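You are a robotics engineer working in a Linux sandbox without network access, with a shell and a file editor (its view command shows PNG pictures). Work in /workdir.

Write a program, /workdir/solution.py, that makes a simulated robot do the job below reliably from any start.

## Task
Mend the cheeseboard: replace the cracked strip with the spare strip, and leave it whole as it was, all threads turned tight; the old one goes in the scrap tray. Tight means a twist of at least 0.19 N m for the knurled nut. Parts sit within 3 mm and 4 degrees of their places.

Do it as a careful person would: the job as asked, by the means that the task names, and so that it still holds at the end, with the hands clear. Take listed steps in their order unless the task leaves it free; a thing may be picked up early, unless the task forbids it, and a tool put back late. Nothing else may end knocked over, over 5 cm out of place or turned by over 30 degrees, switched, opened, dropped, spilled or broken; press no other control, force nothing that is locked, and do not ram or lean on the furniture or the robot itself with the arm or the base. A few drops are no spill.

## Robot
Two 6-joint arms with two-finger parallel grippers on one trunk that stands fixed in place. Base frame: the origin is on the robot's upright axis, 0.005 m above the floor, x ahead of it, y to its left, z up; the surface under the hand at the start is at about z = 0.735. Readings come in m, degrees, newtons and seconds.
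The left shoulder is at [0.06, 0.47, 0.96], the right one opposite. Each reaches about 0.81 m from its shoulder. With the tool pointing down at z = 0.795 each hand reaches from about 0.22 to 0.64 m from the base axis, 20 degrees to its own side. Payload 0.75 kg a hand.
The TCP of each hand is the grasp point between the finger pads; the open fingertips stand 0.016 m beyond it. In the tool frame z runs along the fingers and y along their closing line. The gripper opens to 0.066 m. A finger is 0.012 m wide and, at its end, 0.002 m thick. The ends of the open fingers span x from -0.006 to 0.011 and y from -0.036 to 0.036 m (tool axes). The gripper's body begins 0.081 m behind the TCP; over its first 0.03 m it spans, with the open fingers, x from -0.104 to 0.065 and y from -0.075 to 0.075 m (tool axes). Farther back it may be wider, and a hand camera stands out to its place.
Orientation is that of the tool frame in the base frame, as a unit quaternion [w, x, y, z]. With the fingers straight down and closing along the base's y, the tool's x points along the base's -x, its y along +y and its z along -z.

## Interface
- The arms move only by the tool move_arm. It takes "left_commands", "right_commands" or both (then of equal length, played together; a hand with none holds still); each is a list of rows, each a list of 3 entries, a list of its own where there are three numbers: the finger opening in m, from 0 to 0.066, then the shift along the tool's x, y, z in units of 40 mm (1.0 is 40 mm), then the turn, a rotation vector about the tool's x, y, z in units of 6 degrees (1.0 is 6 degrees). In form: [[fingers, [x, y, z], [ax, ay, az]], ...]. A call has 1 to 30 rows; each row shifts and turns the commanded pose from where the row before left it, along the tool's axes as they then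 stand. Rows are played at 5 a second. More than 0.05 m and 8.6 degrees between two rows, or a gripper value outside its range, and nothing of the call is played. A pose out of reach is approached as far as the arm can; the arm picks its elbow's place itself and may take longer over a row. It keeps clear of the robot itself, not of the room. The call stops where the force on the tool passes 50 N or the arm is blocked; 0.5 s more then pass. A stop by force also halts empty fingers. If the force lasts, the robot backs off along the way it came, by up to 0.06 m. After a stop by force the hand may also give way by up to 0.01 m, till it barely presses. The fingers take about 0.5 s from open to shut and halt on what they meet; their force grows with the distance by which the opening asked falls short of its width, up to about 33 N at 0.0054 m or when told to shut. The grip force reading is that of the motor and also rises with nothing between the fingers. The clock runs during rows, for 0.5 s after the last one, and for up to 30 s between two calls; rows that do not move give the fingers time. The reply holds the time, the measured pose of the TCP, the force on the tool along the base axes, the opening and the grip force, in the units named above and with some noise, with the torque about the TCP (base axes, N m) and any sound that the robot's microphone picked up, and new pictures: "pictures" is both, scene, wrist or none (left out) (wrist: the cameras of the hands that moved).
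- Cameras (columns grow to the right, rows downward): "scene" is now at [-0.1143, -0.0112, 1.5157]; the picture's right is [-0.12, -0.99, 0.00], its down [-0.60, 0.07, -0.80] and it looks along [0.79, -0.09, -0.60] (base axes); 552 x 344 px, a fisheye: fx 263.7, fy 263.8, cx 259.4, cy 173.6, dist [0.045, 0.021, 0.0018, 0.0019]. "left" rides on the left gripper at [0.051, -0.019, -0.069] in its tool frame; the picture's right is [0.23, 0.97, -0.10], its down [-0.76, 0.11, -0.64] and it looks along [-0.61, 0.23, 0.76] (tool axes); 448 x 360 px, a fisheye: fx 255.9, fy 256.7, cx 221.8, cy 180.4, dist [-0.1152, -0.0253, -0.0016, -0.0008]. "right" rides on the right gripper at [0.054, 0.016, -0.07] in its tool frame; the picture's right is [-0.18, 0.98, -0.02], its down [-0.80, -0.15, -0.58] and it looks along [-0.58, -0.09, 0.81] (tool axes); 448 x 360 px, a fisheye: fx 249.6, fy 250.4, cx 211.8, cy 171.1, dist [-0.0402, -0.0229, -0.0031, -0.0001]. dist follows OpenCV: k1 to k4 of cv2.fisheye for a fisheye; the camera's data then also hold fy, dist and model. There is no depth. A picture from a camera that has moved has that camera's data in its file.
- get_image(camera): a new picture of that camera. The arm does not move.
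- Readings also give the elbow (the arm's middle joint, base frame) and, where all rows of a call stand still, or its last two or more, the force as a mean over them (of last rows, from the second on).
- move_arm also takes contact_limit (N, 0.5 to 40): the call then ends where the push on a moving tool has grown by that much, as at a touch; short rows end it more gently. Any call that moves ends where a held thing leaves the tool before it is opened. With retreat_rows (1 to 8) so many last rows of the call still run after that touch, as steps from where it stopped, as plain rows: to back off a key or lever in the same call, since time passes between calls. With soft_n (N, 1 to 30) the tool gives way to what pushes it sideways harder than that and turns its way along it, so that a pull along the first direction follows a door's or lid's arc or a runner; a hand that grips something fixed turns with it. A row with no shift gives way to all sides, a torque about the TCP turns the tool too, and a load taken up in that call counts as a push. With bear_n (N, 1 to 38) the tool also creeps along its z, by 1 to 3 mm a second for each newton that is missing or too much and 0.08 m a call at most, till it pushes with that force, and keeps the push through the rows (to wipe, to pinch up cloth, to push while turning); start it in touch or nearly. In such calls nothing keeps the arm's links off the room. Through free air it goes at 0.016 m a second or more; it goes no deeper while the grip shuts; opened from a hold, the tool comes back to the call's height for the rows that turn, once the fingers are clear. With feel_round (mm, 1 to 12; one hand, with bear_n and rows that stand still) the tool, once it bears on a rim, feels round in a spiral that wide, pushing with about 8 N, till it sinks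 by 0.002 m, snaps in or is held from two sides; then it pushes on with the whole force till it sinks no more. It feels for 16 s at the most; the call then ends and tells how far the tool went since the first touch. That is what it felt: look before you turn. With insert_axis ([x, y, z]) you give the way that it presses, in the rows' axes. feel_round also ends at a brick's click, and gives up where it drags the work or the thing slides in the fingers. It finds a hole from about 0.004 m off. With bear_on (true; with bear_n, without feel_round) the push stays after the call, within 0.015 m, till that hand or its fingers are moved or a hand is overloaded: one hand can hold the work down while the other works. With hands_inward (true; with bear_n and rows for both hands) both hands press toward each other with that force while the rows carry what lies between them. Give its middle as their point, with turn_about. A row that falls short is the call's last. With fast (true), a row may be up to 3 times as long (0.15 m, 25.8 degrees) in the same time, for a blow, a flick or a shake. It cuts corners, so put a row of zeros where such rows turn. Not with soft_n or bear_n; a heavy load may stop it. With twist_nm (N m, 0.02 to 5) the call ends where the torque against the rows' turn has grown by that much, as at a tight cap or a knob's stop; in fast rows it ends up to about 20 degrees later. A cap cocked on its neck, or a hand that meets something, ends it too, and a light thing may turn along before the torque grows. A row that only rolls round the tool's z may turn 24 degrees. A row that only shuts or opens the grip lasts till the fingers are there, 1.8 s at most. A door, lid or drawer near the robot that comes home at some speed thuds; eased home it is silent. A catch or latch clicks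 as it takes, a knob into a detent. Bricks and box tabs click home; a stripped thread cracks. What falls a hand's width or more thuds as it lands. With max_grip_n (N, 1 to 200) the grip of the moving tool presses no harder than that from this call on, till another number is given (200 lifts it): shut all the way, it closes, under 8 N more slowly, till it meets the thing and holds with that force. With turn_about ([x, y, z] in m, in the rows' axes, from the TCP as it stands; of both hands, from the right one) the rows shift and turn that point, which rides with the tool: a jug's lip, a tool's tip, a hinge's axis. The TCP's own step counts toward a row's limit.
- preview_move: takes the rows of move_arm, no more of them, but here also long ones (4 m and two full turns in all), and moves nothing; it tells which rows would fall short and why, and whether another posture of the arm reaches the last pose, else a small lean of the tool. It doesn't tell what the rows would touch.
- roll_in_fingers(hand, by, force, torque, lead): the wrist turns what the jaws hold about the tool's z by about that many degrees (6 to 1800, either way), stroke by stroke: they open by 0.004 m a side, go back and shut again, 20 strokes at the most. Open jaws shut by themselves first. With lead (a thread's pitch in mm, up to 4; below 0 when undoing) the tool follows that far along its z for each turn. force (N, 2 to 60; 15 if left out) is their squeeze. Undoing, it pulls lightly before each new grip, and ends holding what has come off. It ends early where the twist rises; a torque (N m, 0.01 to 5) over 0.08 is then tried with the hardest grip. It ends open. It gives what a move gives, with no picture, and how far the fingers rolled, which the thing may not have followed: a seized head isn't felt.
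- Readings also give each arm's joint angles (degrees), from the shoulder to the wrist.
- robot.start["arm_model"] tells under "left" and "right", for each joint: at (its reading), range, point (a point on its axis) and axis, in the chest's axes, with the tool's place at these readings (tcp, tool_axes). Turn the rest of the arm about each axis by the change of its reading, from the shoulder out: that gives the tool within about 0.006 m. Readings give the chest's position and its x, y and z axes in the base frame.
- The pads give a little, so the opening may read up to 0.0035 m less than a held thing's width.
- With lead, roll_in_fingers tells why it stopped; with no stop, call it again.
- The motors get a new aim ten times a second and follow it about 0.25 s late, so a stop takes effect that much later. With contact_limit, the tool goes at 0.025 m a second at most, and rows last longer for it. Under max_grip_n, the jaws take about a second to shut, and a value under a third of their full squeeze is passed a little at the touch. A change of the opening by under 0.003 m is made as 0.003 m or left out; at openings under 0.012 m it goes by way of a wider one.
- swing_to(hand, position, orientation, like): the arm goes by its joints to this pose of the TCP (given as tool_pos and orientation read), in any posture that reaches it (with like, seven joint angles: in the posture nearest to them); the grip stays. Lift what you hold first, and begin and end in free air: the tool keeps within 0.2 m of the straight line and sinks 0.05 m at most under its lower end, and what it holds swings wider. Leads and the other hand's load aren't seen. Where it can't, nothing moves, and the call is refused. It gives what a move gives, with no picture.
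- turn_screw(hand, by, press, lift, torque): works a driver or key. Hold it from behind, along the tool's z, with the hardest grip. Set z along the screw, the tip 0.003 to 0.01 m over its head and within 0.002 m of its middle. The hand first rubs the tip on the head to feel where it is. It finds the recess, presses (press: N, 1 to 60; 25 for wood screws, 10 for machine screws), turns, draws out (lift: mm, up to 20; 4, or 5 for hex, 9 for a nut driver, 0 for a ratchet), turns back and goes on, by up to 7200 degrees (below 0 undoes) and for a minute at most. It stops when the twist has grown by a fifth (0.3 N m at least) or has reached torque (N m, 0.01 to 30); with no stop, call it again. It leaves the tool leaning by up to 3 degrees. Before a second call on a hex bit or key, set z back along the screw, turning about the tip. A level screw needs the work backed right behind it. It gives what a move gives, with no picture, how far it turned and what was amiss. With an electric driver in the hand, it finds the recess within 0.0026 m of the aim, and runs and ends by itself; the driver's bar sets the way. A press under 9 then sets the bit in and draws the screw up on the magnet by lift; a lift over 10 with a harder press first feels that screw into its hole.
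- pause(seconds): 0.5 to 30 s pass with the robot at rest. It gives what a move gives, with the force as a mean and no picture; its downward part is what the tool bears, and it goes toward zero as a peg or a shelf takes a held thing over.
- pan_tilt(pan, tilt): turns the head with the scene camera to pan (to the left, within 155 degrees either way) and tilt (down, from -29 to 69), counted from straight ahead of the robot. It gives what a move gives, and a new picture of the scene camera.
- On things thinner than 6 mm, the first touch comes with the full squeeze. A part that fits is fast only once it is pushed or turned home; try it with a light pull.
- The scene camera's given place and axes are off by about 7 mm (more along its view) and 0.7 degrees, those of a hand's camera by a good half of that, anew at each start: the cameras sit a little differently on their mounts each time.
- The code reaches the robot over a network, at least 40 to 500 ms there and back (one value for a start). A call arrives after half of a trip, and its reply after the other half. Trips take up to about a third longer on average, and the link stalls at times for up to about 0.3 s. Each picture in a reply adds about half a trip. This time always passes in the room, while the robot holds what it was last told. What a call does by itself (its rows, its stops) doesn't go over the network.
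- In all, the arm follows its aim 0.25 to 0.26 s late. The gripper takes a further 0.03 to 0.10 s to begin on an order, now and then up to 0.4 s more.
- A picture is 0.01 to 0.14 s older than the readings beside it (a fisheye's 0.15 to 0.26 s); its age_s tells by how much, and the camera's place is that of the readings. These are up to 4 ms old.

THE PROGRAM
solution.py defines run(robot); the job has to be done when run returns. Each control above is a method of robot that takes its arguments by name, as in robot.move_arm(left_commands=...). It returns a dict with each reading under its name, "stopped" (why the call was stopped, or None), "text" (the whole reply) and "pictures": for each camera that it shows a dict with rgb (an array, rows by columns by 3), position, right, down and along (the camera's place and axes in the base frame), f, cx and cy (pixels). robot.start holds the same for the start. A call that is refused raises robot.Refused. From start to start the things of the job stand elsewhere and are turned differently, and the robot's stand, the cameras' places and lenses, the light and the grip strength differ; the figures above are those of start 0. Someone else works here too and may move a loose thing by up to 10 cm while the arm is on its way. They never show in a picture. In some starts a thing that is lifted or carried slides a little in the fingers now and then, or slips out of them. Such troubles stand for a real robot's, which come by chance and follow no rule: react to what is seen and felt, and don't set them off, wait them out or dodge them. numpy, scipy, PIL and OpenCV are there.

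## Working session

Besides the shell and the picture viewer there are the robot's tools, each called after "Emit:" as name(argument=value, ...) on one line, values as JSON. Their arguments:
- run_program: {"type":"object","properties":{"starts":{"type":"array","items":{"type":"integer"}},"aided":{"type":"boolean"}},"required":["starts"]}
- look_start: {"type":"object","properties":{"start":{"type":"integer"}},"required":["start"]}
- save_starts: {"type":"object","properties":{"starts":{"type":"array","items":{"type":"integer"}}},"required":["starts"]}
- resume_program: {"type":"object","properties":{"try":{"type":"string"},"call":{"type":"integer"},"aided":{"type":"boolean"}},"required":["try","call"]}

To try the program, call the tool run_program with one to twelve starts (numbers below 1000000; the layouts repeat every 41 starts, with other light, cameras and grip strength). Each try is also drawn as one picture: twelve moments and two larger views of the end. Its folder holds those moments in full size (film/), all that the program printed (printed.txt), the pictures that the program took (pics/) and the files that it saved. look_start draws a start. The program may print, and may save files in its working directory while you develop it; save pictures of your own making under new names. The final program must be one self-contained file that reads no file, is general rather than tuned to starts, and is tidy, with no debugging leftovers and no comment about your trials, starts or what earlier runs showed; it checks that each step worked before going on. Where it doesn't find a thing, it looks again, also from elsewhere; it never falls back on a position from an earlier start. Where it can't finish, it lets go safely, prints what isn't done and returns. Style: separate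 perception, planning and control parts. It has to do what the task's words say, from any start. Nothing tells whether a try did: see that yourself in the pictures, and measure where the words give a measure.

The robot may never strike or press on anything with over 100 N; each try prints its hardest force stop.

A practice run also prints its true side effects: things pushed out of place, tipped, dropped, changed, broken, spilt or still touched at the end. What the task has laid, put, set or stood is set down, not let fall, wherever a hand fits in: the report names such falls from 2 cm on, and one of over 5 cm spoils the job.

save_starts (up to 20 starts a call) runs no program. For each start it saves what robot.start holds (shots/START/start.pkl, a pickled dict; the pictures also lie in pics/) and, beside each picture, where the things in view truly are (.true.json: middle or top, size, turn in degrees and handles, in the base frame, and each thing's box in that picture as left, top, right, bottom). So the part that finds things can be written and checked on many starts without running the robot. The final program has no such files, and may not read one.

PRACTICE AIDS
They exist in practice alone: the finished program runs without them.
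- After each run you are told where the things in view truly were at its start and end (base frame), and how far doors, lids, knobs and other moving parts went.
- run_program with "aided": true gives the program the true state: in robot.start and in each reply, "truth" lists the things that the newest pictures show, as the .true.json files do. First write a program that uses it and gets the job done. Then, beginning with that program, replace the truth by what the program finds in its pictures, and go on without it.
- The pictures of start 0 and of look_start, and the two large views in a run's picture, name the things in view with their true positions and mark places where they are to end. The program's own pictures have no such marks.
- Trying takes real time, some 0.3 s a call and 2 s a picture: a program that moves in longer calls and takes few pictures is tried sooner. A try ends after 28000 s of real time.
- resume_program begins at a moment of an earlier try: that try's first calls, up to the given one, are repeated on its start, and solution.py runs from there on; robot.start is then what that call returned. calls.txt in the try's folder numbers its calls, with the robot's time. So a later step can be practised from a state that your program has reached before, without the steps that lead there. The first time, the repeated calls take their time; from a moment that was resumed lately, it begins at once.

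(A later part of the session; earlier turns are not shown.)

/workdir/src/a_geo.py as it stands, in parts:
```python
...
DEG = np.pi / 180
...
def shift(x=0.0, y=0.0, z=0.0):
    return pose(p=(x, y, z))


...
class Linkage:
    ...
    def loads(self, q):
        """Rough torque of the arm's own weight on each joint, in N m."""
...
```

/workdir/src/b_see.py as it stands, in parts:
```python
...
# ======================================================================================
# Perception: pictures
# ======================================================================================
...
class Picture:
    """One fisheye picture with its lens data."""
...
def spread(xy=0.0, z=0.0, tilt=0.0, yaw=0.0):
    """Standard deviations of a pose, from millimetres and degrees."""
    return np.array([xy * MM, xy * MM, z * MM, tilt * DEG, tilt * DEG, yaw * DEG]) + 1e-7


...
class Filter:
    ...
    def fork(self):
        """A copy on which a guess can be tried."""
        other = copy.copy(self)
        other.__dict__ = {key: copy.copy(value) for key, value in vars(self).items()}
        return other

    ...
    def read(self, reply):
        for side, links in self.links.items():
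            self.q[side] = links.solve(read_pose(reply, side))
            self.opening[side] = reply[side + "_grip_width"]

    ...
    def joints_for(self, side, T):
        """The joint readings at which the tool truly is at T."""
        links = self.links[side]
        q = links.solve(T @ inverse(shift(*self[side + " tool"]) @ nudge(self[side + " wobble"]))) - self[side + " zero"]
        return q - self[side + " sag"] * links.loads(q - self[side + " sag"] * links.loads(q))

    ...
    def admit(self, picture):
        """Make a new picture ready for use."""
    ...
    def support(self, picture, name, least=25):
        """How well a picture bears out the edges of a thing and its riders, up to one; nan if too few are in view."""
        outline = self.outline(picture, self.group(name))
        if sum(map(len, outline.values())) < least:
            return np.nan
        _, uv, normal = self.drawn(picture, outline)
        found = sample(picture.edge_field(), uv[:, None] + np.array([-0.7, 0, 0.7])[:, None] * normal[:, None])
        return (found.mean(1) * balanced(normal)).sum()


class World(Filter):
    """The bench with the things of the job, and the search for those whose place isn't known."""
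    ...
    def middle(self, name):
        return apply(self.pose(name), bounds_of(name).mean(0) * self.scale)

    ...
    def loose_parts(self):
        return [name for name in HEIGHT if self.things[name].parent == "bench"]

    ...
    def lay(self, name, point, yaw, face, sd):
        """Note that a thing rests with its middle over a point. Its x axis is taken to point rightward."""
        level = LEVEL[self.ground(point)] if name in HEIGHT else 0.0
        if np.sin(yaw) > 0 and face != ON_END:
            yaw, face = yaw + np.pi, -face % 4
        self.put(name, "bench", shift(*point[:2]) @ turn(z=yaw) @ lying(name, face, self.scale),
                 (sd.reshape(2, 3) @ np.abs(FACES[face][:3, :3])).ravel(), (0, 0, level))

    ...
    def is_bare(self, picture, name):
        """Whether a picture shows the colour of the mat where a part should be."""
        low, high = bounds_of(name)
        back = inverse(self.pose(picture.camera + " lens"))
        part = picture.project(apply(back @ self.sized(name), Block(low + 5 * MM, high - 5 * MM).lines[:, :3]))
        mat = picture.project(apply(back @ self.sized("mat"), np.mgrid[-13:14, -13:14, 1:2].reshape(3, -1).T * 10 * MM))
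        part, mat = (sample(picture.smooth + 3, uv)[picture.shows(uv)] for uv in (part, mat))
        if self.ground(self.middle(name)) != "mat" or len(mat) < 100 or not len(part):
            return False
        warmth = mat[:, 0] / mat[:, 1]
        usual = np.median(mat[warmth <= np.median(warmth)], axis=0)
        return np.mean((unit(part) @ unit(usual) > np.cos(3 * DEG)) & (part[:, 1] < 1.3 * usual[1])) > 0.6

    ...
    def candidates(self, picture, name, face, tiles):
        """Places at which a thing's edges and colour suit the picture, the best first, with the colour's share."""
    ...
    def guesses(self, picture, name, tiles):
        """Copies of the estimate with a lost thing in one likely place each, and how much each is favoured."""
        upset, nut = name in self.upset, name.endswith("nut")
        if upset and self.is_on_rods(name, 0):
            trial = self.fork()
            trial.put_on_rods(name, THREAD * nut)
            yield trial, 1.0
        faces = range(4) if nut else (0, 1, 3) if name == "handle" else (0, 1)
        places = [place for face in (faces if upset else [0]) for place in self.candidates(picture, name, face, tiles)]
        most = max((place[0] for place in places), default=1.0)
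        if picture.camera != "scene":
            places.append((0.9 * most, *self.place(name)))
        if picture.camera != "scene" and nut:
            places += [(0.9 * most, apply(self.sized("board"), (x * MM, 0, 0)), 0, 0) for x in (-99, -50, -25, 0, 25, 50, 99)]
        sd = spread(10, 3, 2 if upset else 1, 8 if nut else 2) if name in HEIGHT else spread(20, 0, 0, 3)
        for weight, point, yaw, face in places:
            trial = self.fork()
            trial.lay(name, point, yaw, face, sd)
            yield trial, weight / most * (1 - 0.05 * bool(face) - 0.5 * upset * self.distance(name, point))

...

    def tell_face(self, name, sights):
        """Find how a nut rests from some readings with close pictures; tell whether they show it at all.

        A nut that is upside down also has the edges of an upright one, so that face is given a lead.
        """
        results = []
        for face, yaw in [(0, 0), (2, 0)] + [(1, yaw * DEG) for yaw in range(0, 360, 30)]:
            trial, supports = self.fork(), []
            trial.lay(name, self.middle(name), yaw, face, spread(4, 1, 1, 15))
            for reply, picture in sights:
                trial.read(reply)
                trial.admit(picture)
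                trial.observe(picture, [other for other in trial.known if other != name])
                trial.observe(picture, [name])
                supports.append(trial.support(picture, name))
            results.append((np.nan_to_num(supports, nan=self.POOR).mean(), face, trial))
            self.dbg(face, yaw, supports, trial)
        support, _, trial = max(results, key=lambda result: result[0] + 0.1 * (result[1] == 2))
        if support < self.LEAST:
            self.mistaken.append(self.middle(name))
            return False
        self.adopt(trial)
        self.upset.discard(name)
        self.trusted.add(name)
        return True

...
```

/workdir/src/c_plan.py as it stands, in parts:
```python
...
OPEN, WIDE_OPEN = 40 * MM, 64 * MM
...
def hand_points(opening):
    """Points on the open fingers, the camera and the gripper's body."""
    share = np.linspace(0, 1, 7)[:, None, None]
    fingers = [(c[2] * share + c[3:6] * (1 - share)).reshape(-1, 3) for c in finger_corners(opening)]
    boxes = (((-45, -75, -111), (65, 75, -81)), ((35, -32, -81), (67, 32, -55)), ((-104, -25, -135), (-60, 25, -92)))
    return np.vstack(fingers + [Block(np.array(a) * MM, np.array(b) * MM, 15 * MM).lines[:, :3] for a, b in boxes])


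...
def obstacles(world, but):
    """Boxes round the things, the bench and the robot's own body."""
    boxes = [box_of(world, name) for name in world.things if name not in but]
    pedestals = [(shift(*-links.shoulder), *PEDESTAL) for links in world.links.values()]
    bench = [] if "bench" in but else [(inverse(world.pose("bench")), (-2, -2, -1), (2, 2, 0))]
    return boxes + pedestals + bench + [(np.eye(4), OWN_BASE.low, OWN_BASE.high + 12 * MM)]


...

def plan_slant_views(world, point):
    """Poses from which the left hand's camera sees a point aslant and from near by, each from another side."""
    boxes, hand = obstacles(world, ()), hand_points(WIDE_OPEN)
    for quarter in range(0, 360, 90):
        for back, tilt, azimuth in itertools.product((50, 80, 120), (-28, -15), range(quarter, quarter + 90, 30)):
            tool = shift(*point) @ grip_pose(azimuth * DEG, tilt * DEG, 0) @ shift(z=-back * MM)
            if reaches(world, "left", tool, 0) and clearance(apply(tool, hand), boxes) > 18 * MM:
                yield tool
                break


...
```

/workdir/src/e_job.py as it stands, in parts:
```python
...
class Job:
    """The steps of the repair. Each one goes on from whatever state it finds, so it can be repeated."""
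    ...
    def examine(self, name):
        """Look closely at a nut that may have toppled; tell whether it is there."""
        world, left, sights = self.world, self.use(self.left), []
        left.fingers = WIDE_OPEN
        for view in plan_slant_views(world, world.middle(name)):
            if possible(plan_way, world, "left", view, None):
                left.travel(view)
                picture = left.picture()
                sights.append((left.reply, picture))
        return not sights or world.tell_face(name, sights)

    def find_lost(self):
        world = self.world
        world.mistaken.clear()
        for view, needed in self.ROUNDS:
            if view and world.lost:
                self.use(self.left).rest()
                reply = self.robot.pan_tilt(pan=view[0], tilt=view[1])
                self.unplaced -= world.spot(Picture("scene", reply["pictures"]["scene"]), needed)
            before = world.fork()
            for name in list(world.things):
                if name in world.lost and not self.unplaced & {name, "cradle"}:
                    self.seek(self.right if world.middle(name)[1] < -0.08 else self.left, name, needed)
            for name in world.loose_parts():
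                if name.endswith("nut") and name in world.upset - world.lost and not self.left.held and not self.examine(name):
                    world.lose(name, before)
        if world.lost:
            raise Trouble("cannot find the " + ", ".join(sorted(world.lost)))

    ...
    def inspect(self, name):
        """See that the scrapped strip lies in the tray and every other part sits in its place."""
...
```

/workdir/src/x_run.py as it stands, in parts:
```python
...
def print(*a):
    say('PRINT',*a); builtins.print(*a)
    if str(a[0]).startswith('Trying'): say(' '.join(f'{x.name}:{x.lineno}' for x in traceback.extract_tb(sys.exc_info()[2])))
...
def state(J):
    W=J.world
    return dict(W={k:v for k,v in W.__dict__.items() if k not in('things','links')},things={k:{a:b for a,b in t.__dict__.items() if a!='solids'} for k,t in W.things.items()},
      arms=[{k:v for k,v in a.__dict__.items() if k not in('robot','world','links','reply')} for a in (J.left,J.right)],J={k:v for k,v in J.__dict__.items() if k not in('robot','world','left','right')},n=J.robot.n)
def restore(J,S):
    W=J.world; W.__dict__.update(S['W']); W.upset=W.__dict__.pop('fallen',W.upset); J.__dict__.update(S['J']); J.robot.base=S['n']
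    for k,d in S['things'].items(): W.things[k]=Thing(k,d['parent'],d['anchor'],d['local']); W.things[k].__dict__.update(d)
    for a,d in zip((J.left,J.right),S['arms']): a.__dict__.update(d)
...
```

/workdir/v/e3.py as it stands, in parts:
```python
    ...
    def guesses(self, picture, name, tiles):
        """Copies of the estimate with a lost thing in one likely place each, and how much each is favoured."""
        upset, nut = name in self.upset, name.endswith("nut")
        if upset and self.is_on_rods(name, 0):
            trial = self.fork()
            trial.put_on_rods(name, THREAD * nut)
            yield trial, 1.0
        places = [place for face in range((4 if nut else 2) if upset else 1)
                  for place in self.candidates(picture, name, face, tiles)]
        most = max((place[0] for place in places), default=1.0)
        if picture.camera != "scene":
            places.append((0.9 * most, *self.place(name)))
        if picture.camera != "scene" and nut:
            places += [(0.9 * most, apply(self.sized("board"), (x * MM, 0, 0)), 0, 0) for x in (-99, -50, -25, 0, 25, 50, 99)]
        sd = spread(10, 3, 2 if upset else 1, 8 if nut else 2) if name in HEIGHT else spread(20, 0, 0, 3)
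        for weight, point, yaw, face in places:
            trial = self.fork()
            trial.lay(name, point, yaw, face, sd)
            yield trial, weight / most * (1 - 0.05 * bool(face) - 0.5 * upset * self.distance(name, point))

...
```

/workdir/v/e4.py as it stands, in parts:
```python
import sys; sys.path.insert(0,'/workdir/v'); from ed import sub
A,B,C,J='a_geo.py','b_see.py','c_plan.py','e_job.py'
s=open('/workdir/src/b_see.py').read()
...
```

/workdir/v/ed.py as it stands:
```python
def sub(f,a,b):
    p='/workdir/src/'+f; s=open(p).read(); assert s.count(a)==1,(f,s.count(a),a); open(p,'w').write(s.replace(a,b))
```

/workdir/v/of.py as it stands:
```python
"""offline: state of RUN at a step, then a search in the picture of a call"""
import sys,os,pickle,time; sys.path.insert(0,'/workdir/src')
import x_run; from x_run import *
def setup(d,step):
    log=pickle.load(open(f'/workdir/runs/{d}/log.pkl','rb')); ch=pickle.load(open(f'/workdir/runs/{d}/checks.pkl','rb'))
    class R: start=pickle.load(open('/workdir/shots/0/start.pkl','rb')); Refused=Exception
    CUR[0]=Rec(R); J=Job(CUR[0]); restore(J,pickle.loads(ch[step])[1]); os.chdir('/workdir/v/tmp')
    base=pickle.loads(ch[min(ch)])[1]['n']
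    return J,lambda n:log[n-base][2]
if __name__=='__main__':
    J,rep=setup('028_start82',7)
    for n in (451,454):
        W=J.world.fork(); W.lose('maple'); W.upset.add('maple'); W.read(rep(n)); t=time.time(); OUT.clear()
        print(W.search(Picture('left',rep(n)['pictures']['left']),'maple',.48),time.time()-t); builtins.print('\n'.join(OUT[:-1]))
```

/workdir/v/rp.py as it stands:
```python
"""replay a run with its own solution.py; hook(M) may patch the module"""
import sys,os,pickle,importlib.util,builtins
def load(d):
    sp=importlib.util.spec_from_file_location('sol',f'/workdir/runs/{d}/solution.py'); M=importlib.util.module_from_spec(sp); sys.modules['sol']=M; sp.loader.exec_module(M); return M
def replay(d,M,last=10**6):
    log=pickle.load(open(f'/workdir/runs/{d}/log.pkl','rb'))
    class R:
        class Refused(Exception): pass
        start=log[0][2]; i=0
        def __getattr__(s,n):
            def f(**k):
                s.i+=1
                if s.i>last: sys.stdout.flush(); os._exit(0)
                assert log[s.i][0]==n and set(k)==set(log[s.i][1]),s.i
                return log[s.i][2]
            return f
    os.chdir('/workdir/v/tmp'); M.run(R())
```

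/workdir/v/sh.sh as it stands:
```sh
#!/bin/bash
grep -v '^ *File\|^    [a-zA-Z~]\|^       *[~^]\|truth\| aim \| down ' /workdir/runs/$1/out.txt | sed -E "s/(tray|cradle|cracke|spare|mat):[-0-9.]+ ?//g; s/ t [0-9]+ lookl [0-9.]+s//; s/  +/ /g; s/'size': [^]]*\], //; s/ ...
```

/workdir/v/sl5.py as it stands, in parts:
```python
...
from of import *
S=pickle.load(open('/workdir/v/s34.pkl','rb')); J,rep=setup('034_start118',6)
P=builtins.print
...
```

```bash
cd /workdir; cat > v/e1.py <<'E'
import sys; sys.path.insert(0,'/workdir/v')
from ed import sub
sub('b_see.py','''        faces = range(4) if nut else (0, 1, 3) if name == "handle" else (0, 1)
        places = [place for face in (faces if upset else [0]) for place in self.candidates(picture, name, face, tiles)]
''','''        places = [place for face in range((4 if nut else 2) if upset else 1)
                  for place in self.candidates(picture, name, face, tiles)]
''')
sub('b_see.py','''    def tell_face(self, name, sights):
        """Find how a nut rests from''','''    def needs_close_look(self, name):
        """Whether a part has been found again, but from too far away to tell which way up it is."""
        return name in self.upset - self.lost and (name.endswith("nut") or name == "handle" and self.face(name) % 2)

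    def tell_face(self, name, sights):
        """Find how a part rests from''')
sub('b_see.py','''        results = []
        for face, yaw in [(0, 0), (2, 0)] + [(1, yaw * DEG) for yaw in range(0, 360, 30)]:
            trial, supports = self.fork(), []
            trial.lay(name, self.middle(name), yaw, face, spread(4, 1, 1, 15))
''','''        results, nut, (point, yaw, _) = [], name.endswith("nut"), self.place(name)
        for face, yaw in [(0, 0), (2, 0), *((1, k * 30 * DEG) for k in range(12))] if nut else [(1, yaw), (3, yaw)]:
            trial, supports = self.fork(), []
            trial.lay(name, point, yaw, face, spread(4, 1, 1, 15 if nut else 2))
''')
sub('e_job.py','''        """Look closely at a nut that may have toppled; tell whether it is there."""''','''        """Look closely at a part that may have toppled; tell whether it is there."""''')
sub('e_job.py','''plan_slant_views(world, world.middle(name)):''','''plan_near_views(world, name):''')
sub('e_job.py','''                if name.endswith("nut") and name in world.upset - world.lost and not self.left.held and not self.examine(name):''',
'''                if world.needs_close_look(name) and not self.left.held and not self.examine(name):''')
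sub('c_plan.py','''def plan_slant_views(world, point):
    """Poses from which the left hand's camera sees a point aslant and from near by, each from another side."""
    boxes, hand = obstacles(world, ()), hand_points(WIDE_OPEN)
    for quarter in range(0, 360, 90):
        for back, tilt, azimuth in itertools.product((50, 80, 120), (-28, -15), range(quarter, quarter + 90, 30)):
            tool = shift(*point) @''','''def plan_near_views(world, name):
    """Poses from which the left hand's camera sees a nut aslant or a strip from above, each from another side."""
    boxes, hand, tilts = obstacles(world, ()), hand_points(WIDE_OPEN), (-28, -15) if name.endswith("nut") else (20, 10)
    for quarter in range(0, 360, 90):
        for back, tilt, azimuth in itertools.product((50, 80, 120), tilts, range(quarter, quarter + 90, 30)):
            tool = shift(*world.middle(name)) @''')
E
python3 v/e1.py; cat > v/bare.py <<'E'
import sys; sys.path.insert(0,'/workdir/v')
from of import *
P=builtins.print
import inspect,b_see,textwrap
src=textwrap.dedent(inspect.getsource(World.is_bare)).replace(' > 0.6','').replace('return False','return np.nan'); exec(src,vars(b_see)); share=b_see.is_bare
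S=pickle.load(open('/workdir/v/s34.pkl','rb')); J,rep=setup('034_start118',6)
restore(J,pickle.loads(S[648])); W=J.world; W.read(rep(645)); p=Picture('left',rep(645)['pictures']['left']); W.admit(p); P('false',share(W,p,'handle'))
for d in ['028_start%d'%k for k in(82,102,106,115,118,119,117,91)]+['027_start%d'%k for k in(41,45,61,74,76,78)]:
    try: J,rep=setup(d,5)
    except Exception as e: continue
    n=J.robot.n; W=J.world; p=Picture('left',rep(n)['pictures']['left']); W.admit(p)
    out={k:round(float(share(W,p,k)),2) for k in W.loose_parts()}
    W.lay('maple',W.middle('maple')+(.03,0,0),*W.place('maple')[1:],spread()); P(d,out,'beside',round(share(W,p,'maple'),2))
E
OMP_NUM_THREADS=1 python3 v/bare.py | head -30
```

```text
false 0.5725806451612904
028_start82 {'spare': 0.0, 'maple': 0.0, 'handle': 0.0, 'near nut': 0.0, 'far nut': 0.0} beside 1.0
028_start102 {'spare': nan, 'maple': 0.0, 'handle': 0.0, 'near nut': nan, 'far nut': 0.0} beside 0.95
028_start106 {'spare': 0.0, 'maple': 0.0, 'handle': 0.0, 'near nut': 0.0, 'far nut': 0.0} beside 1.0
028_start115 {'spare': 0.0, 'maple': 0.0, 'handle': 0.0, 'near nut': nan, 'far nut': 0.11} beside 1.0
028_start118 {'spare': 0.0, 'maple': 0.0, 'handle': 0.0, 'near nut': nan, 'far nut': 0.0} beside 1.0
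028_start119 {'spare': 0.0, 'maple': 0.0, 'handle': 0.0, 'near nut': 0.0, 'far nut': 0.0} beside 1.0
028_start117 {'spare': 0.0, 'maple': 0.0, 'handle': 0.0, 'near nut': 0.0, 'far nut': 0.0} beside 1.0
028_start91 {'spare': 0.0, 'maple': 0.0, 'handle': 0.0, 'near nut': 0.0, 'far nut': nan} beside 0.64
027_start41 {'spare': 0.0, 'maple': 0.0, 'handle': 0.0, 'near nut': 0.0, 'far nut': 0.0} beside 1.0
027_start45 {'spare': 0.0, 'maple': 0.0, 'handle': 0.0, 'near nut': 0.0, 'far nut': 0.0} beside 1.0
027_start61 {'spare': 0.0, 'maple': 0.0, 'handle': 0.0, 'near nut': 0.0, 'far nut': 0.0} beside 1.0
027_start74 {'spare': 0.0, 'maple': 0.0, 'handle': 0.0, 'near nut': nan, 'far nut': 0.0} beside 1.0
027_start76 {'spare': 0.0, 'maple': 0.0, 'handle': 0.0, 'near nut': 0.0, 'far nut': 0.0} beside 1.0
027_start78 {'spare': 0.0, 'maple': 0.0, 'handle': 0.0, 'near nut': 0.0, 'far nut': 0.0} beside 1.0
```

```bash
cd /workdir; sed -i 's/(part\[:, 1\] < 1.3 \* usual\[1\])) > 0.6/(part[:, 1] < 1.3 * usual[1])) > 0.35/' src/b_see.py; grep -c "> 0.35" src/b_see.py; cat > fin.sh <<'E'
#!/bin/bash
cd /workdir; ./mk.sh a_geo.py b_see.py c_plan.py d_ctl.py e_job.py
grep -v -E '^ *self\.(note|dbg)\(' solution.py > v/s.tmp && mv v/s.tmp solution.py; python3 -m py_compile solution.py
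E
chmod +x fin.sh; ./b.sh; OMP_NUM_THREADS=1 python3 mock.py 3 | cut -c1-100
```

```text
1
3 ok 741 349 18s 4 4 4 4 t12 [-56. -99.] ne(0.41,0.55)22 fa(0.37,0.55)18 ha(0.31,0.40)29 ma(0.42,0.4
```

Emit:
run_program(starts=[91,48,55,57,58,59,64,66,67,69,70,71], aided=true)

```text
start 91: the program ran to its end; ended at 1384 s after 669 calls; force stops 0; side effects: none; picture: runs/035_start91/film.png
truly, at the start (base frame, m): rod strip middle [0.372, 0.09, 0.854], turned -88.0 degrees; padauk board strip middle [0.372, 0.09, 0.795], turned -88.0 degrees; maple board strip middle [0.372, 0.09, 0.815], turned -88.0 degrees; spare strip middle [0.425, 0.387, 0.772], turned -88.0 degrees; maple board strip middle [0.372, 0.09, 0.882], turned -88.0 degrees; handle strip middle [0.372, 0.09, 0.918], turned -88.0 degrees; knurled nut middle [0.37, 0.166, 0.948], turned -88.0 degrees; knurled nut middle [0.375, 0.014, 0.948], turned -88.0 degrees; cracked strip middle [0.372, 0.09, 0.849], turned -88.0 degrees; scrap tray top [0.35, -0.23, 0.747], turned -89.0 degrees; board cradle middle [0.372, 0.09, 0.76], turned -88.0 degrees; scrap tray middle [0.35, -0.23, 0.763], turned -89.0 degrees; repair parts board middle [0.299, 0.395, 0.751], turned -81.0 degrees; leaflet middle [0.582, 0.011, 0.876], turned -81.0 degrees
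truly, at the end (base frame, m): rod strip middle [0.372, 0.09, 0.854], turned -88.0 degrees; padauk board strip middle [0.372, 0.09, 0.795], turned -89.0 degrees; maple board strip middle [0.372, 0.09, 0.815], turned -89.0 degrees; spare strip middle [0.372, 0.09, 0.849], turned -88.0 degrees; maple board strip middle [0.372, 0.09, 0.882], turned -88.0 degrees; handle strip middle [0.372, 0.09, 0.918], turned -88.0 degrees; knurled nut middle [0.37, 0.166, 0.948], turned -109.0 degrees; knurled nut middle [0.374, 0.014, 0.948], turned -97.0 degrees; cracked strip middle [0.35, -0.229, 0.767], turned -90.0 degrees; scrap tray top [0.35, -0.23, 0.747], turned -90.0 degrees; scrap tray middle [0.35, -0.23, 0.763], turned -90.0 degrees; repair parts board middle [0.299, 0.395, 0.751], turned -81.0 degrees; board cradle middle [0.372, 0.09, 0.76], turned -88.0 degrees
Trying again, as the near nut slipped out.
The near nut is tight, at 0.44 N m.
The far nut is tight, at 0.36 N m.
end 669

start 48: the program ran to its end; ended at 1680 s after 808 calls; force stops 0; side effects: none; picture: runs/035_start48/film.png
truly, at the start (base frame, m): rod strip middle [0.445, 0.087, 0.85], turned -91.0 degrees; padauk board strip middle [0.445, 0.087, 0.792], turned -91.0 degrees; maple board strip middle [0.445, 0.087, 0.812], turned -91.0 degrees; spare strip middle [0.51, 0.381, 0.77], turned -91.0 degrees; maple board strip middle [0.445, 0.087, 0.878], turned -91.0 degrees; handle strip middle [0.445, 0.087, 0.913], turned -91.0 degrees; knurled nut middle [0.447, 0.162, 0.943], turned -91.0 degrees; knurled nut middle [0.444, 0.011, 0.943], turned -91.0 degrees; cracked strip middle [0.445, 0.087, 0.845], turned -91.0 degrees; scrap tray top [0.338, -0.243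, 0.744], turned -91.0 degrees; scrap tray middle [0.338, -0.243, 0.761], turned -91.0 degrees; board cradle middle [0.445, 0.087, 0.758], turned -91.0 degrees; repair parts board middle [0.42, 0.382, 0.748], turned -91.0 degrees
truly, at the end (base frame, m): rod strip middle [0.445, 0.087, 0.85], turned -91.0 degrees; padauk board strip middle [0.445, 0.086, 0.792], turned -91.0 degrees; maple board strip middle [0.446, 0.086, 0.812], turned -91.0 degrees; spare strip middle [0.445, 0.086, 0.845], turned -91.0 degrees; maple board strip middle [0.445, 0.086, 0.878], turned -91.0 degrees; handle strip middle [0.445, 0.086, 0.913], turned -91.0 degrees; knurled nut middle [0.447, 0.162, 0.943], turned -105.0 degrees; knurled nut middle [0.444, 0.011, 0.943], turned 149.0 degrees; cracked strip middle [0.342, -0.238, 0.765], turned -91.0 degrees; scrap tray top [0.338, -0.243, 0.744], turned -91.0 degrees; scrap tray middle [0.338, -0.243, 0.761], turned -91.0 degrees; repair parts board middle [0.42, 0.382, 0.748], turned -91.0 degrees
Trying again, as the cradle is not seen in its place.
The near nut is tight, at 0.37 N m.
The far nut is tight, at 0.32 N m.
end 808

start 55: the program ran to its end; ended at 504 s after 209 calls; force stops 0; side effects: striped nut2 is still touched; picture: runs/035_start55/film.png
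truly, at the start (base frame, m): rod strip middle [0.38, 0.136, 0.853], turned -88.0 degrees; padauk board strip middle [0.38, 0.136, 0.794], turned -88.0 degrees; maple board strip middle [0.38, 0.136, 0.814], turned -88.0 degrees; spare strip middle [0.433, 0.433, 0.771], turned -88.0 degrees; maple board strip middle [0.38, 0.136, 0.882], turned -88.0 degrees; handle strip middle [0.38, 0.136, 0.918], turned -88.0 degrees; knurled nut middle [0.378, 0.213, 0.948], turned -88.0 degrees; knurled nut middle [0.382, 0.06, 0.948], turned -88.0 degrees; cracked strip middle [0.38, 0.136, 0.848], turned -88.0 degrees; scrap tray top [0.451, -0.165, 0.745], turned -96.0 degrees; scrap tray middle [0.451, -0.165, 0.762], turned -96.0 degrees; board cradle middle [0.38, 0.136, 0.759], turned -88.0 degrees; repair parts board middle [0.341, 0.43, 0.749], turned -88.0 degrees
truly, at the end (base frame, m): rod strip middle [0.38, 0.136, 0.853], turned -88.0 degrees; padauk board strip middle [0.38, 0.136, 0.794], turned -88.0 degrees; maple board strip middle [0.38, 0.136, 0.814], turned -88.0 degrees; spare strip middle [0.433, 0.433, 0.771], turned -88.0 degrees; maple board strip middle [0.38, 0.136, 0.882], turned -88.0 degrees; handle strip middle [0.38, 0.136, 0.918], turned -88.0 degrees; knurled nut middle [0.367, 0.548, 0.758], turned -14.0 degrees; knurled nut middle [0.376, 0.061, 0.97], turned 35.0 degrees; cracked strip middle [0.38, 0.136, 0.848], turned -88.0 degrees; scrap tray top [0.451, -0.165, 0.745], turned -96.0 degrees; board cradle middle [0.38, 0.136, 0.759], turned -88.0 degrees; scrap tray middle [0.451, -0.165, 0.762], turned -96.0 degrees; leaflet middle [0.627, 0.247, 0.874], turned -90.0 degrees; repair parts board middle [0.341, 0.43, 0.749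], turned -88.0 degrees
Trying again, as the left arm cannot follow a path.
Trying again, as the left arm cannot follow a path.
Trying again, as the left arm cannot follow a path.
Trying again, as the left arm cannot follow a path.
Trying again, as the left arm cannot follow a path.
Trying again, as the left arm cannot follow a path.
Trying again, as the left arm cannot follow a path.
step 2 <run_path>.Trouble: the left arm cannot follow a path

start 57: the program ran to its end; ended at 1557 s after 665 calls; force stops 0; side effects: none; picture: runs/035_start57/film.png
truly, at the start (base frame, m): rod strip middle [0.379, 0.122, 0.853], turned -90.0 degrees; padauk board strip middle [0.379, 0.122, 0.793], turned -90.0 degrees; maple board strip middle [0.379, 0.122, 0.814], turned -90.0 degrees; spare strip middle [0.439, 0.417, 0.771], turned -90.0 degrees; maple board strip middle [0.379, 0.122, 0.881], turned -90.0 degrees; handle strip middle [0.379, 0.122, 0.917], turned -90.0 degrees; knurled nut middle [0.378, 0.199, 0.947], turned -90.0 degrees; knurled nut middle [0.379, 0.045, 0.947], turned -90.0 degrees; cracked strip middle [0.379, 0.122, 0.847], turned -90.0 degrees; scrap tray top [0.386, -0.192, 0.745], turned -77.0 degrees; scrap tray middle [0.386, -0.192, 0.762], turned -77.0 degrees; board cradle middle [0.379, 0.122, 0.758], turned -90.0 degrees; repair parts board middle [0.381, 0.442, 0.749], turned -89.0 degrees
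truly, at the end (base frame, m): rod strip middle [0.379, 0.123, 0.853], turned -90.0 degrees; padauk board strip middle [0.379, 0.122, 0.793], turned -90.0 degrees; maple board strip middle [0.379, 0.122, 0.814], turned -90.0 degrees; spare strip middle [0.378, 0.122, 0.847], turned -90.0 degrees; maple board strip middle [0.378, 0.122, 0.881], turned -90.0 degrees; handle strip middle [0.378, 0.123, 0.917], turned -90.0 degrees; knurled nut middle [0.378, 0.199, 0.947], turned 109.0 degrees; knurled nut middle [0.379, 0.046, 0.947], turned -154.0 degrees; cracked strip middle [0.386, -0.188, 0.766], turned -78.0 degrees; scrap tray top [0.386, -0.192, 0.745], turned -77.0 degrees; scrap tray middle [0.386, -0.192, 0.762], turned -77.0 degrees; repair parts board middle [0.382, 0.442, 0.749], turned -89.0 degrees; board cradle middle [0.379, 0.122, 0.758], turned -90.0 degrees
Trying again, as the maple is not seen in its place.
The near nut is tight, at 0.40 N m.
The far nut is tight, at 0.41 N m.
end 665

start 58: the program ran to its end; ended at 1692 s after 710 calls; force stops 0; side effects: none; picture: runs/035_start58/film.png
truly, at the start (base frame, m): rod strip middle [0.439, 0.11, 0.838], turned -88.0 degrees; padauk board strip middle [0.439, 0.11, 0.782], turned -88.0 degrees; maple board strip middle [0.439, 0.11, 0.801], turned -88.0 degrees; spare strip middle [0.484, 0.408, 0.76], turned -88.0 degrees; maple board strip middle [0.439, 0.11, 0.865], turned -88.0 degrees; handle strip middle [0.439, 0.11, 0.899], turned -88.0 degrees; knurled nut middle [0.436, 0.183, 0.928], turned -88.0 degrees; knurled nut middle [0.442, 0.038, 0.928], turned -88.0 degrees; cracked strip middle [0.439, 0.11, 0.833], turned -88.0 degrees; scrap tray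 top [0.372, -0.174, 0.736], turned -89.0 degrees; scrap tray middle [0.372, -0.174, 0.752], turned -89.0 degrees; board cradle middle [0.439, 0.11, 0.749], turned -88.0 degrees
truly, at the end (base frame, m): rod strip middle [0.439, 0.111, 0.838], turned -88.0 degrees; padauk board strip middle [0.439, 0.111, 0.782], turned -88.0 degrees; maple board strip middle [0.439, 0.111, 0.801], turned -88.0 degrees; spare strip middle [0.439, 0.11, 0.833], turned -88.0 degrees; maple board strip middle [0.438, 0.111, 0.865], turned -88.0 degrees; handle strip middle [0.438, 0.111, 0.899], turned -88.0 degrees; knurled nut middle [0.436, 0.183, 0.928], turned 102.0 degrees; knurled nut middle [0.442, 0.038, 0.928], turned 83.0 degrees; cracked strip middle [0.373, -0.172, 0.756], turned -89.0 degrees; scrap tray top [0.372, -0.174, 0.736], turned -89.0 degrees; scrap tray middle [0.372, -0.174, 0.752], turned -89.0 degrees; repair parts board middle [0.397, 0.404, 0.739], turned -88.0 degrees; board cradle middle [0.439, 0.11, 0.749], turned -88.0 degrees
The near nut is tight, at 0.38 N m.
The far nut is tight, at 0.33 N m.
end 710

start 59: the program ran to its end; ended at 1220 s after 624 calls; force stops 0; side effects: none; picture: runs/035_start59/film.png
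truly, at the start (base frame, m): rod strip middle [0.427, 0.109, 0.847], turned -96.0 degrees; padauk board strip middle [0.427, 0.109, 0.789], turned -96.0 degrees; maple board strip middle [0.427, 0.109, 0.809], turned -96.0 degrees; spare strip middle [0.516, 0.397, 0.767], turned -96.0 degrees; maple board strip middle [0.427, 0.109, 0.875], turned -96.0 degrees; handle strip middle [0.427, 0.109, 0.91], turned -96.0 degrees; knurled nut middle [0.434, 0.184, 0.939], turned -96.0 degrees; knurled nut middle [0.419, 0.035, 0.939], turned -96.0 degrees; cracked strip middle [0.427, 0.109, 0.842], turned -96.0 degrees; scrap tray top [0.372, -0.203, 0.742], turned -98.0 degrees; scrap tray middle [0.372, -0.203, 0.758], turned -98.0 degrees; board cradle middle [0.427, 0.109, 0.755], turned -96.0 degrees
truly, at the end (base frame, m): rod strip middle [0.427, 0.109, 0.847], turned -96.0 degrees; padauk board strip middle [0.427, 0.11, 0.789], turned -96.0 degrees; maple board strip middle [0.427, 0.11, 0.809], turned -96.0 degrees; spare strip middle [0.427, 0.11, 0.842], turned -96.0 degrees; maple board strip middle [0.427, 0.11, 0.875], turned -96.0 degrees; handle strip middle [0.427, 0.11, 0.91], turned -96.0 degrees; knurled nut middle [0.434, 0.184, 0.939], turned 155.0 degrees; knurled nut middle [0.419, 0.035, 0.939], turned -36.0 degrees; cracked strip middle [0.373, -0.201, 0.762], turned -98.0 degrees; scrap tray top [0.372, -0.203, 0.742], turned -98.0 degrees; scrap tray middle [0.372, -0.203, 0.758], turned -98.0 degrees; repair parts board middle [0.426, 0.406, 0.745], turned -96.0 degrees; board cradle middle [0.427, 0.109, 0.755], turned -96.0 degrees
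The near nut is tight, at 0.33 N m.
The far nut is tight, at 0.35 N m.
end 624

start 64: the program ran to its end; ended at 1679 s after 755 calls; force stops 0; side effects: none; picture: runs/035_start64/film.png
truly, at the start (base frame, m): rod strip middle [0.418, 0.096, 0.85], turned -86.0 degrees; padauk board strip middle [0.418, 0.096, 0.794], turned -86.0 degrees; maple board strip middle [0.418, 0.096, 0.813], turned -86.0 degrees; spare strip middle [0.452, 0.395, 0.773], turned -86.0 degrees; maple board strip middle [0.418, 0.096, 0.876], turned -86.0 degrees; handle strip middle [0.418, 0.096, 0.91], turned -86.0 degrees; knurled nut middle [0.413, 0.168, 0.938], turned -86.0 degrees; knurled nut middle [0.424, 0.025, 0.938], turned -86.0 degrees; cracked strip middle [0.418, 0.096, 0.845], turned -86.0 degrees; scrap tray top [0.464, -0.194, 0.749], turned -82.0 degrees; board cradle middle [0.418, 0.096, 0.761], turned -86.0 degrees; repair parts board middle [0.367, 0.388, 0.752], turned -86.0 degrees; scrap tray middle [0.464, -0.194, 0.764], turned -82.0 degrees; leaflet middle [0.703, 0.108, 0.878], turned -88.0 degrees
truly, at the end (base frame, m): rod strip middle [0.418, 0.096, 0.85], turned -86.0 degrees; padauk board strip middle [0.418, 0.097, 0.794], turned -86.0 degrees; maple board strip middle [0.418, 0.097, 0.813], turned -86.0 degrees; spare strip middle [0.418, 0.096, 0.844], turned -86.0 degrees; maple board strip middle [0.418, 0.097, 0.876], turned -86.0 degrees; handle strip middle [0.418, 0.096, 0.909], turned -86.0 degrees; knurled nut middle [0.413, 0.168, 0.938], turned 176.0 degrees; knurled nut middle [0.423, 0.025, 0.938], turned -127.0 degrees; cracked strip middle [0.466, -0.19, 0.768], turned -82.0 degrees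; scrap tray top [0.464, -0.194, 0.749], turned -82.0 degrees; repair parts board middle [0.368, 0.388, 0.752], turned -86.0 degrees; scrap tray middle [0.464, -0.194, 0.764], turned -82.0 degrees; board cradle middle [0.418, 0.096, 0.761], turned -86.0 degrees
Trying again, as the cracked is not seen in its place.
The near nut is tight, at 0.33 N m.
The far nut is tight, at 0.34 N m.
end 755

start 66: the program ran to its end; ended at 1547 s after 747 calls; force stops 0; side effects: none; picture: runs/035_start66/film.png
truly, at the start (base frame, m): rod strip middle [0.441, 0.088, 0.854], turned -84.0 degrees; padauk board strip middle [0.441, 0.088, 0.796], turned -84.0 degrees; maple board strip middle [0.441, 0.088, 0.816], turned -84.0 degrees; spare strip middle [0.471, 0.387, 0.775], turned -84.0 degrees; maple board strip middle [0.441, 0.088, 0.881], turned -84.0 degrees; handle strip middle [0.441, 0.088, 0.916], turned -84.0 degrees; knurled nut middle [0.434, 0.162, 0.945], turned -84.0 degrees; knurled nut middle [0.448, 0.014, 0.945], turned -84.0 degrees; cracked strip middle [0.441, 0.088, 0.849], turned -84.0 degrees; scrap tray top [0.362, -0.248, 0.75], turned -91.0 degrees; board cradle middle [0.441, 0.088, 0.763], turned -84.0 degrees; scrap tray middle [0.362, -0.248, 0.766], turned -91.0 degrees; repair parts board middle [0.417, 0.369, 0.754], turned -84.0 degrees
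truly, at the end (base frame, m): rod strip middle [0.441, 0.088, 0.854], turned -85.0 degrees; padauk board strip middle [0.441, 0.088, 0.796], turned -85.0 degrees; maple board strip middle [0.441, 0.088, 0.816], turned -85.0 degrees; spare strip middle [0.441, 0.089, 0.849], turned -85.0 degrees; maple board strip middle [0.441, 0.088, 0.881], turned -85.0 degrees; handle strip middle [0.441, 0.088, 0.916], turned -85.0 degrees; knurled nut middle [0.434, 0.162, 0.945], turned -20.0 degrees; knurled nut middle [0.448, 0.015, 0.945], turned 36.0 degrees; cracked strip middle [0.365, -0.246, 0.77], turned -91.0 degrees; scrap tray top [0.363, -0.247, 0.75], turned -91.0 degrees; scrap tray middle [0.363, -0.247, 0.766], turned -91.0 degrees; repair parts board middle [0.418, 0.369, 0.754], turned -84.0 degrees; board cradle middle [0.441, 0.088, 0.763], turned -84.0 degrees
Trying again, as the handle slipped out.
Trying again, as the spare slipped out.
The near nut is tight, at 0.34 N m.
The far nut is tight, at 0.38 N m.
end 747

start 67: the program ran to its end; ended at 2020 s after 928 calls; force stops 0; side effects: none; picture: runs/035_start67/film.png
truly, at the start (base frame, m): rod strip middle [0.436, 0.039, 0.858], turned -92.0 degrees; padauk board strip middle [0.436, 0.039, 0.8], turned -92.0 degrees; maple board strip middle [0.436, 0.039, 0.82], turned -92.0 degrees; spare strip middle [0.505, 0.332, 0.778], turned -92.0 degrees; maple board strip middle [0.436, 0.039, 0.886], turned -92.0 degrees; handle strip middle [0.436, 0.039, 0.921], turned -92.0 degrees; knurled nut middle [0.438, 0.114, 0.95], turned -92.0 degrees; knurled nut middle [0.433, -0.036, 0.95], turned -92.0 degrees; cracked strip middle [0.436, 0.039, 0.853], turned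 -92.0 degrees; scrap tray top [0.35, -0.286, 0.753], turned -111.0 degrees; board cradle middle [0.436, 0.039, 0.767], turned -92.0 degrees; scrap tray middle [0.35, -0.286, 0.77], turned -111.0 degrees; repair parts board middle [0.415, 0.335, 0.757], turned -92.0 degrees
truly, at the end (base frame, m): rod strip middle [0.436, 0.039, 0.858], turned -92.0 degrees; padauk board strip middle [0.435, 0.04, 0.8], turned -92.0 degrees; maple board strip middle [0.436, 0.04, 0.82], turned -92.0 degrees; spare strip middle [0.436, 0.04, 0.853], turned -92.0 degrees; maple board strip middle [0.436, 0.04, 0.886], turned -92.0 degrees; handle strip middle [0.436, 0.04, 0.921], turned -92.0 degrees; knurled nut middle [0.438, 0.114, 0.95], turned -75.0 degrees; knurled nut middle [0.433, -0.035, 0.95], turned -126.0 degrees; cracked strip middle [0.351, -0.284, 0.773], turned -111.0 degrees; scrap tray top [0.35, -0.286, 0.753], turned -111.0 degrees; scrap tray middle [0.35, -0.286, 0.77], turned -111.0 degrees; repair parts board middle [0.414, 0.335, 0.757], turned -92.0 degrees
The near nut is tight, at 0.41 N m.
The far nut is tight, at 0.36 N m.
end 928

start 69: the program ran to its end; ended at 1406 s after 584 calls; force stops 0; side effects: none; picture: runs/035_start69/film.png
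truly, at the start (base frame, m): rod strip middle [0.382, 0.101, 0.849], turned -86.0 degrees; padauk board strip middle [0.382, 0.101, 0.795], turned -86.0 degrees; maple board strip middle [0.382, 0.101, 0.814], turned -86.0 degrees; spare strip middle [0.417, 0.399, 0.774], turned -86.0 degrees; maple board strip middle [0.382, 0.101, 0.875], turned -86.0 degrees; handle strip middle [0.382, 0.101, 0.908], turned -86.0 degrees; knurled nut middle [0.378, 0.171, 0.936], turned -86.0 degrees; knurled nut middle [0.387, 0.031, 0.936], turned -86.0 degrees; cracked strip middle [0.382, 0.101, 0.844], turned -86.0 degrees; scrap tray top [0.429, -0.186, 0.751], turned -79.0 degrees; board cradle middle [0.382, 0.101, 0.763], turned -86.0 degrees; scrap tray middle [0.429, -0.186, 0.766], turned -79.0 degrees; repair parts board middle [0.333, 0.393, 0.754], turned -86.0 degrees
truly, at the end (base frame, m): rod strip middle [0.382, 0.101, 0.849], turned -86.0 degrees; padauk board strip middle [0.382, 0.102, 0.795], turned -86.0 degrees; maple board strip middle [0.383, 0.101, 0.814], turned -86.0 degrees; spare strip middle [0.383, 0.101, 0.844], turned -86.0 degrees; maple board strip middle [0.383, 0.101, 0.875], turned -86.0 degrees; handle strip middle [0.382, 0.101, 0.908], turned -87.0 degrees; knurled nut middle [0.378, 0.171, 0.936], turned 56.0 degrees; knurled nut middle [0.386, 0.031, 0.936], turned 28.0 degrees; cracked strip middle [0.432, -0.183, 0.77], turned -79.0 degrees; scrap tray top [0.429, -0.186, 0.751], turned -79.0 degrees; repair parts board middle [0.333, 0.393, 0.754], turned -86.0 degrees; scrap tray middle [0.429, -0.186, 0.766], turned -79.0 degrees; board cradle middle [0.382, 0.101, 0.763], turned -86.0 degrees
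The near nut is tight, at 0.37 N m.
The far nut is tight, at 0.33 N m.
end 584

start 70: the program ran to its end; ended at 2017 s after 814 calls; force stops 0; side effects: none; picture: runs/035_start70/film.png
truly, at the start (base frame, m): rod strip middle [0.451, 0.09, 0.844], turned -95.0 degrees; padauk board strip middle [0.451, 0.09, 0.785], turned -95.0 degrees; maple board strip middle [0.451, 0.09, 0.805], turned -95.0 degrees; spare strip middle [0.536, 0.379, 0.762], turned -95.0 degrees; maple board strip middle [0.451, 0.09, 0.872], turned -95.0 degrees; handle strip middle [0.451, 0.09, 0.908], turned -95.0 degrees; knurled nut middle [0.457, 0.166, 0.938], turned -95.0 degrees; knurled nut middle [0.445, 0.014, 0.938], turned -95.0 degrees; cracked strip middle [0.451, 0.09, 0.839], turned -95.0 degrees; scrap tray top [0.337, -0.236, 0.737], turned -86.0 degrees; scrap tray middle [0.337, -0.236, 0.753], turned -86.0 degrees; board cradle middle [0.451, 0.09, 0.75], turned -95.0 degrees; repair parts board middle [0.445, 0.386, 0.741], turned -95.0 degrees
truly, at the end (base frame, m): rod strip middle [0.451, 0.09, 0.844], turned -95.0 degrees; padauk board strip middle [0.451, 0.09, 0.785], turned -95.0 degrees; maple board strip middle [0.451, 0.09, 0.805], turned -95.0 degrees; spare strip middle [0.451, 0.09, 0.839], turned -95.0 degrees; maple board strip middle [0.451, 0.09, 0.872], turned -95.0 degrees; handle strip middle [0.451, 0.09, 0.908], turned -95.0 degrees; knurled nut middle [0.458, 0.166, 0.938], turned 154.0 degrees; knurled nut middle [0.445, 0.014, 0.938], turned -38.0 degrees; cracked strip middle [0.338, -0.235, 0.757], turned -86.0 degrees; scrap tray top [0.337, -0.236, 0.737], turned -86.0 degrees; scrap tray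 middle [0.337, -0.236, 0.753], turned -86.0 degrees; repair parts board middle [0.445, 0.386, 0.741], turned -95.0 degrees
The near nut is tight, at 0.39 N m.
The far nut is tight, at 0.37 N m.
end 814

start 71: the program ran to its end; ended at 1593 s after 766 calls; force stops 0; side effects: none; picture: runs/035_start71/film.png
truly, at the start (base frame, m): rod strip middle [0.442, 0.083, 0.855], turned -92.0 degrees; padauk board strip middle [0.442, 0.083, 0.795], turned -92.0 degrees; maple board strip middle [0.442, 0.083, 0.816], turned -92.0 degrees; spare strip middle [0.516, 0.376, 0.772], turned -92.0 degrees; maple board strip middle [0.442, 0.083, 0.884], turned -92.0 degrees; handle strip middle [0.442, 0.083, 0.92], turned -92.0 degrees; knurled nut middle [0.445, 0.161, 0.951], turned -92.0 degrees; knurled nut middle [0.44, 0.006, 0.951], turned -92.0 degrees; cracked strip middle [0.442, 0.083, 0.85], turned -92.0 degrees; scrap tray top [0.412, -0.246, 0.746], turned -106.0 degrees; board cradle middle [0.442, 0.083, 0.76], turned -92.0 degrees; repair parts board middle [0.423, 0.379, 0.75], turned -92.0 degrees; scrap tray middle [0.412, -0.246, 0.763], turned -106.0 degrees
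truly, at the end (base frame, m): rod strip middle [0.442, 0.083, 0.855], turned -92.0 degrees; padauk board strip middle [0.443, 0.083, 0.795], turned -92.0 degrees; maple board strip middle [0.443, 0.083, 0.816], turned -92.0 degrees; spare strip middle [0.443, 0.083, 0.85], turned -92.0 degrees; maple board strip middle [0.442, 0.083, 0.884], turned -92.0 degrees; handle strip middle [0.442, 0.083, 0.92], turned -92.0 degrees; knurled nut middle [0.445, 0.161, 0.951], turned 158.0 degrees; knurled nut middle [0.439, 0.006, 0.951], turned -107.0 degrees; cracked strip middle [0.414, -0.247, 0.767], turned -107.0 degrees; scrap tray top [0.412, -0.246, 0.746], turned -106.0 degrees; scrap tray middle [0.412, -0.246, 0.763], turned -106.0 degrees; repair parts board middle [0.423, 0.379, 0.75], turned -92.0 degrees
Trying again, as the handle is not seen in its place.
The near nut is tight, at 0.35 N m.
The far nut is tight, at 0.35 N m.
end 766
```

```bash
cd /workdir; v/sh.sh 035_start55 150 | tail -26 | head -14; cat > v/p55.py <<'E'
import sys; sys.path.insert(0,'/workdir/v')
from rp import *
import numpy as np
M=load('035_start55'); JJ=[]; i0=M.Job.__init__
def init(s,r): i0(s,r); JJ.append(s)
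M.Job.__init__=init
_pl=M.plan_line; LAST=[]
def pl(world,side,start,goals,step=.025):
    try: return _pl(world,side,start,goals,step)
    except M.Trouble:
        if sys._getframe(1).f_code.co_name=='move':
            print('q',world.joints_for(side,start)/M.DEG,start[:3,3]*1000)
            for g in goals: print('g',world.joints_for(side,g)/M.DEG,g[:3,3]*1000)
            pickle.dump((M.state(JJ[0]),goals),open('/workdir/v/s55.pkl','wb')); sys.stdout.flush(); os._exit(0)
        raise
M.plan_line=pl
replay('035_start55',M)
E
OMP_NUM_THREADS=1 python3 v/p55.py | head
```

```text
182 pull 2 rise 6.66 seen 7.23 hand 3.93 | F [-8.0, 12.8, -11.0] [-0.09, -0.13, -0.01] w 24.80
187 
192 pull 0 rise 6.67 seen 12.77 hand 6.02 | F [-6.5, 8.0, -5.1] [-0.07, -0.08, -0.01] w 24.80
PRINT Trying again, as the left arm cannot follow a path.
attempt:2032 set_aside:1932 park:1914 set_down:1612 approach:1545 travel:1534 move:1482 plan_line:1224
PRINT Trying again, as the left arm cannot follow a path.
attempt:2032 set_aside:1932 park:1914 set_down:1612 approach:1545 travel:1534 move:1482 plan_line:1224
PRINT Trying again, as the left arm cannot follow a path.
attempt:2032 set_aside:1932 park:1914 set_down:1612 approach:1545 travel:1534 move:1482 plan_line:1224
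PRINT Trying again, as the left arm cannot follow a path.
attempt:2032 set_aside:1932 park:1914 set_down:1612 approach:1545 travel:1534 move:1482 plan_line:1224
PRINT Trying again, as the left arm cannot follow a path.
attempt:2032 set_aside:1932 park:1914 set_down:1612 approach:1545 travel:1534 move:1482 plan_line:1224
PRINT Trying again, as the left arm cannot follow a path.
q [ -52.63   48.82   37.69    4.45   97.83 -165.9 ] [378.46  60.64 984.84]
g [ -52.65   45.47   13.21    4.48  125.57 -165.81] [ 344.51  104.25 1134.84]
g [  13.92   14.32  123.43    4.53   45.72 -136.02] [317.38 538.2  834.78]
```

```bash
cd /workdir; for d in runs/02[5-8]_* runs/035_*; do awk -v d=$(basename $d) '/=== step 1 /{on=1} on&&/PRINT Trying/{t=$0} on&&/ find .* True/{sub(/.*as the/,"",t); print d, t, $0}' $d/out.txt; done | sed -E 's/  +/ /g; s/find (left|right) //; s/True //; s/scale.*//; s/is not seen in its place/NS/' | grep -v "cradle NS" | head -40; v/sh.sh 035_start48 | grep -B3 -A3 "PRINT Try"; grep -B1 "PRINT Try" runs/035_start48/out.txt | cut -c1-200
```

```text
025_start51 maple NS. maple moved [64.82 13.65 -0.01] yaw -89 face 0 support 0.71 
025_start62 far nut NS. far nut moved [-89.28 -12.44 0.11] yaw -179 face 0 support 0.81 
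025_start65 maple NS. maple moved [-32.42 57.59 0.76] yaw -85 face 0 support 0.85 
025_start9 far nut slipped out. far nut moved [ 1.53 1.09 -1.95] yaw -179 face 0 support 0.83 
027_start41 near nut NS. near nut moved [-50.77 -63.47 -1.43] yaw -179 face 0 support 0.73 
027_start65 handle slipped out. handle moved [ 1.3 0.38 -1.22] yaw -87 face 0 support 0.59 
027_start78 near nut NS. near nut moved [-59.45 -67.97 -0.92] yaw -179 face 0 support 0.83 
027_start9 far nut slipped out. far nut moved [ 2.9 0.3 -0.88] yaw -179 face 0 support 0.81 
027_start9 cracked slipped out. cracked moved [ 4.82 11.66 -1.14] yaw -87 face 0 support 0.54 
028_start102 cracked NS. cracked moved [-65.49 10.52 0.85] yaw -87 face 0 support 0.71 
028_start106 near nut slipped out. near nut moved [ 2.13 -16.69 0.11] yaw -179 face 0 support 0.85 
028_start106 spare NS. spare moved [ 1.47 -30.16 -2.34] yaw -86 face 0 support 0.69 
028_start82 maple NS. maple moved [-162.51 38.72 -8.38] yaw -89 face 0 support 0.36 
028_start82 maple NS. maple moved [-30.05 39.76 -0.8 ] yaw -90 face 0 support 0.37 
028_start82 maple NS. maple moved [-0.39 0.44 -0.31] yaw -89 face 0 support 0.42 
035_start57 maple NS. maple moved [ 41. -27. 0.] yaw -88 face 0 support 0.89 
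035_start64 cracked NS. cracked moved [-78. 26. -0.] yaw -87 face 0 support 0.71 
035_start66 handle slipped out. handle moved [ 1. -0. 1.] yaw -84 face 0 support 0.62 
035_start66 spare slipped out. spare moved [ 1. -2. -1.] yaw -85 face 0 support 0.73 
035_start71 handle NS. handle moved [59. 21. 0.] yaw -91 face 0 support 0.77 
035_start91 near nut slipped out. near nut moved [ 42. -15. -2.] yaw -179 face 0 support 0.79 
333 maple:0.85 handle:0.87 near n:0.88 far nu:0.76 
=== step 5 scrap cracked call 333 t 730.10
336 ('cradle',) maple:0.56 handle:0.67 near n:0.59 far nu:0.28 
PRINT Trying again, as the cradle is not seen in its place.
attempt:2032 scrap:1950 take_off:1921 pull_off:1637 approach:1546 look:1519 g:2137 take_in:2107 take_in:1079
 find left cradle True moved [-0. 0. -0.] yaw -91 face 0 support 0.53 
344 ('cradle',) maple:0.70 handle:0.67 near n:0.55 far nu:0.29 
336 t 738 lookl 0.5s ('cradle',) tray:0.72 spare:0.64 mat:0.37 maple:0.56 handle:0.67 near n:0.59 far nu:0.28 
PRINT Trying again, as the cradle is not seen in its place.awk: fatal: cannot open file `runs/026_start1/out.txt' for reading: No such file or directory
awk: fatal: cannot open file `runs/026_start2/out.txt' for reading: No such file or directory
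awk: fatal: cannot open file `runs/026_start3/out.txt' for reading: No such file or directory
```

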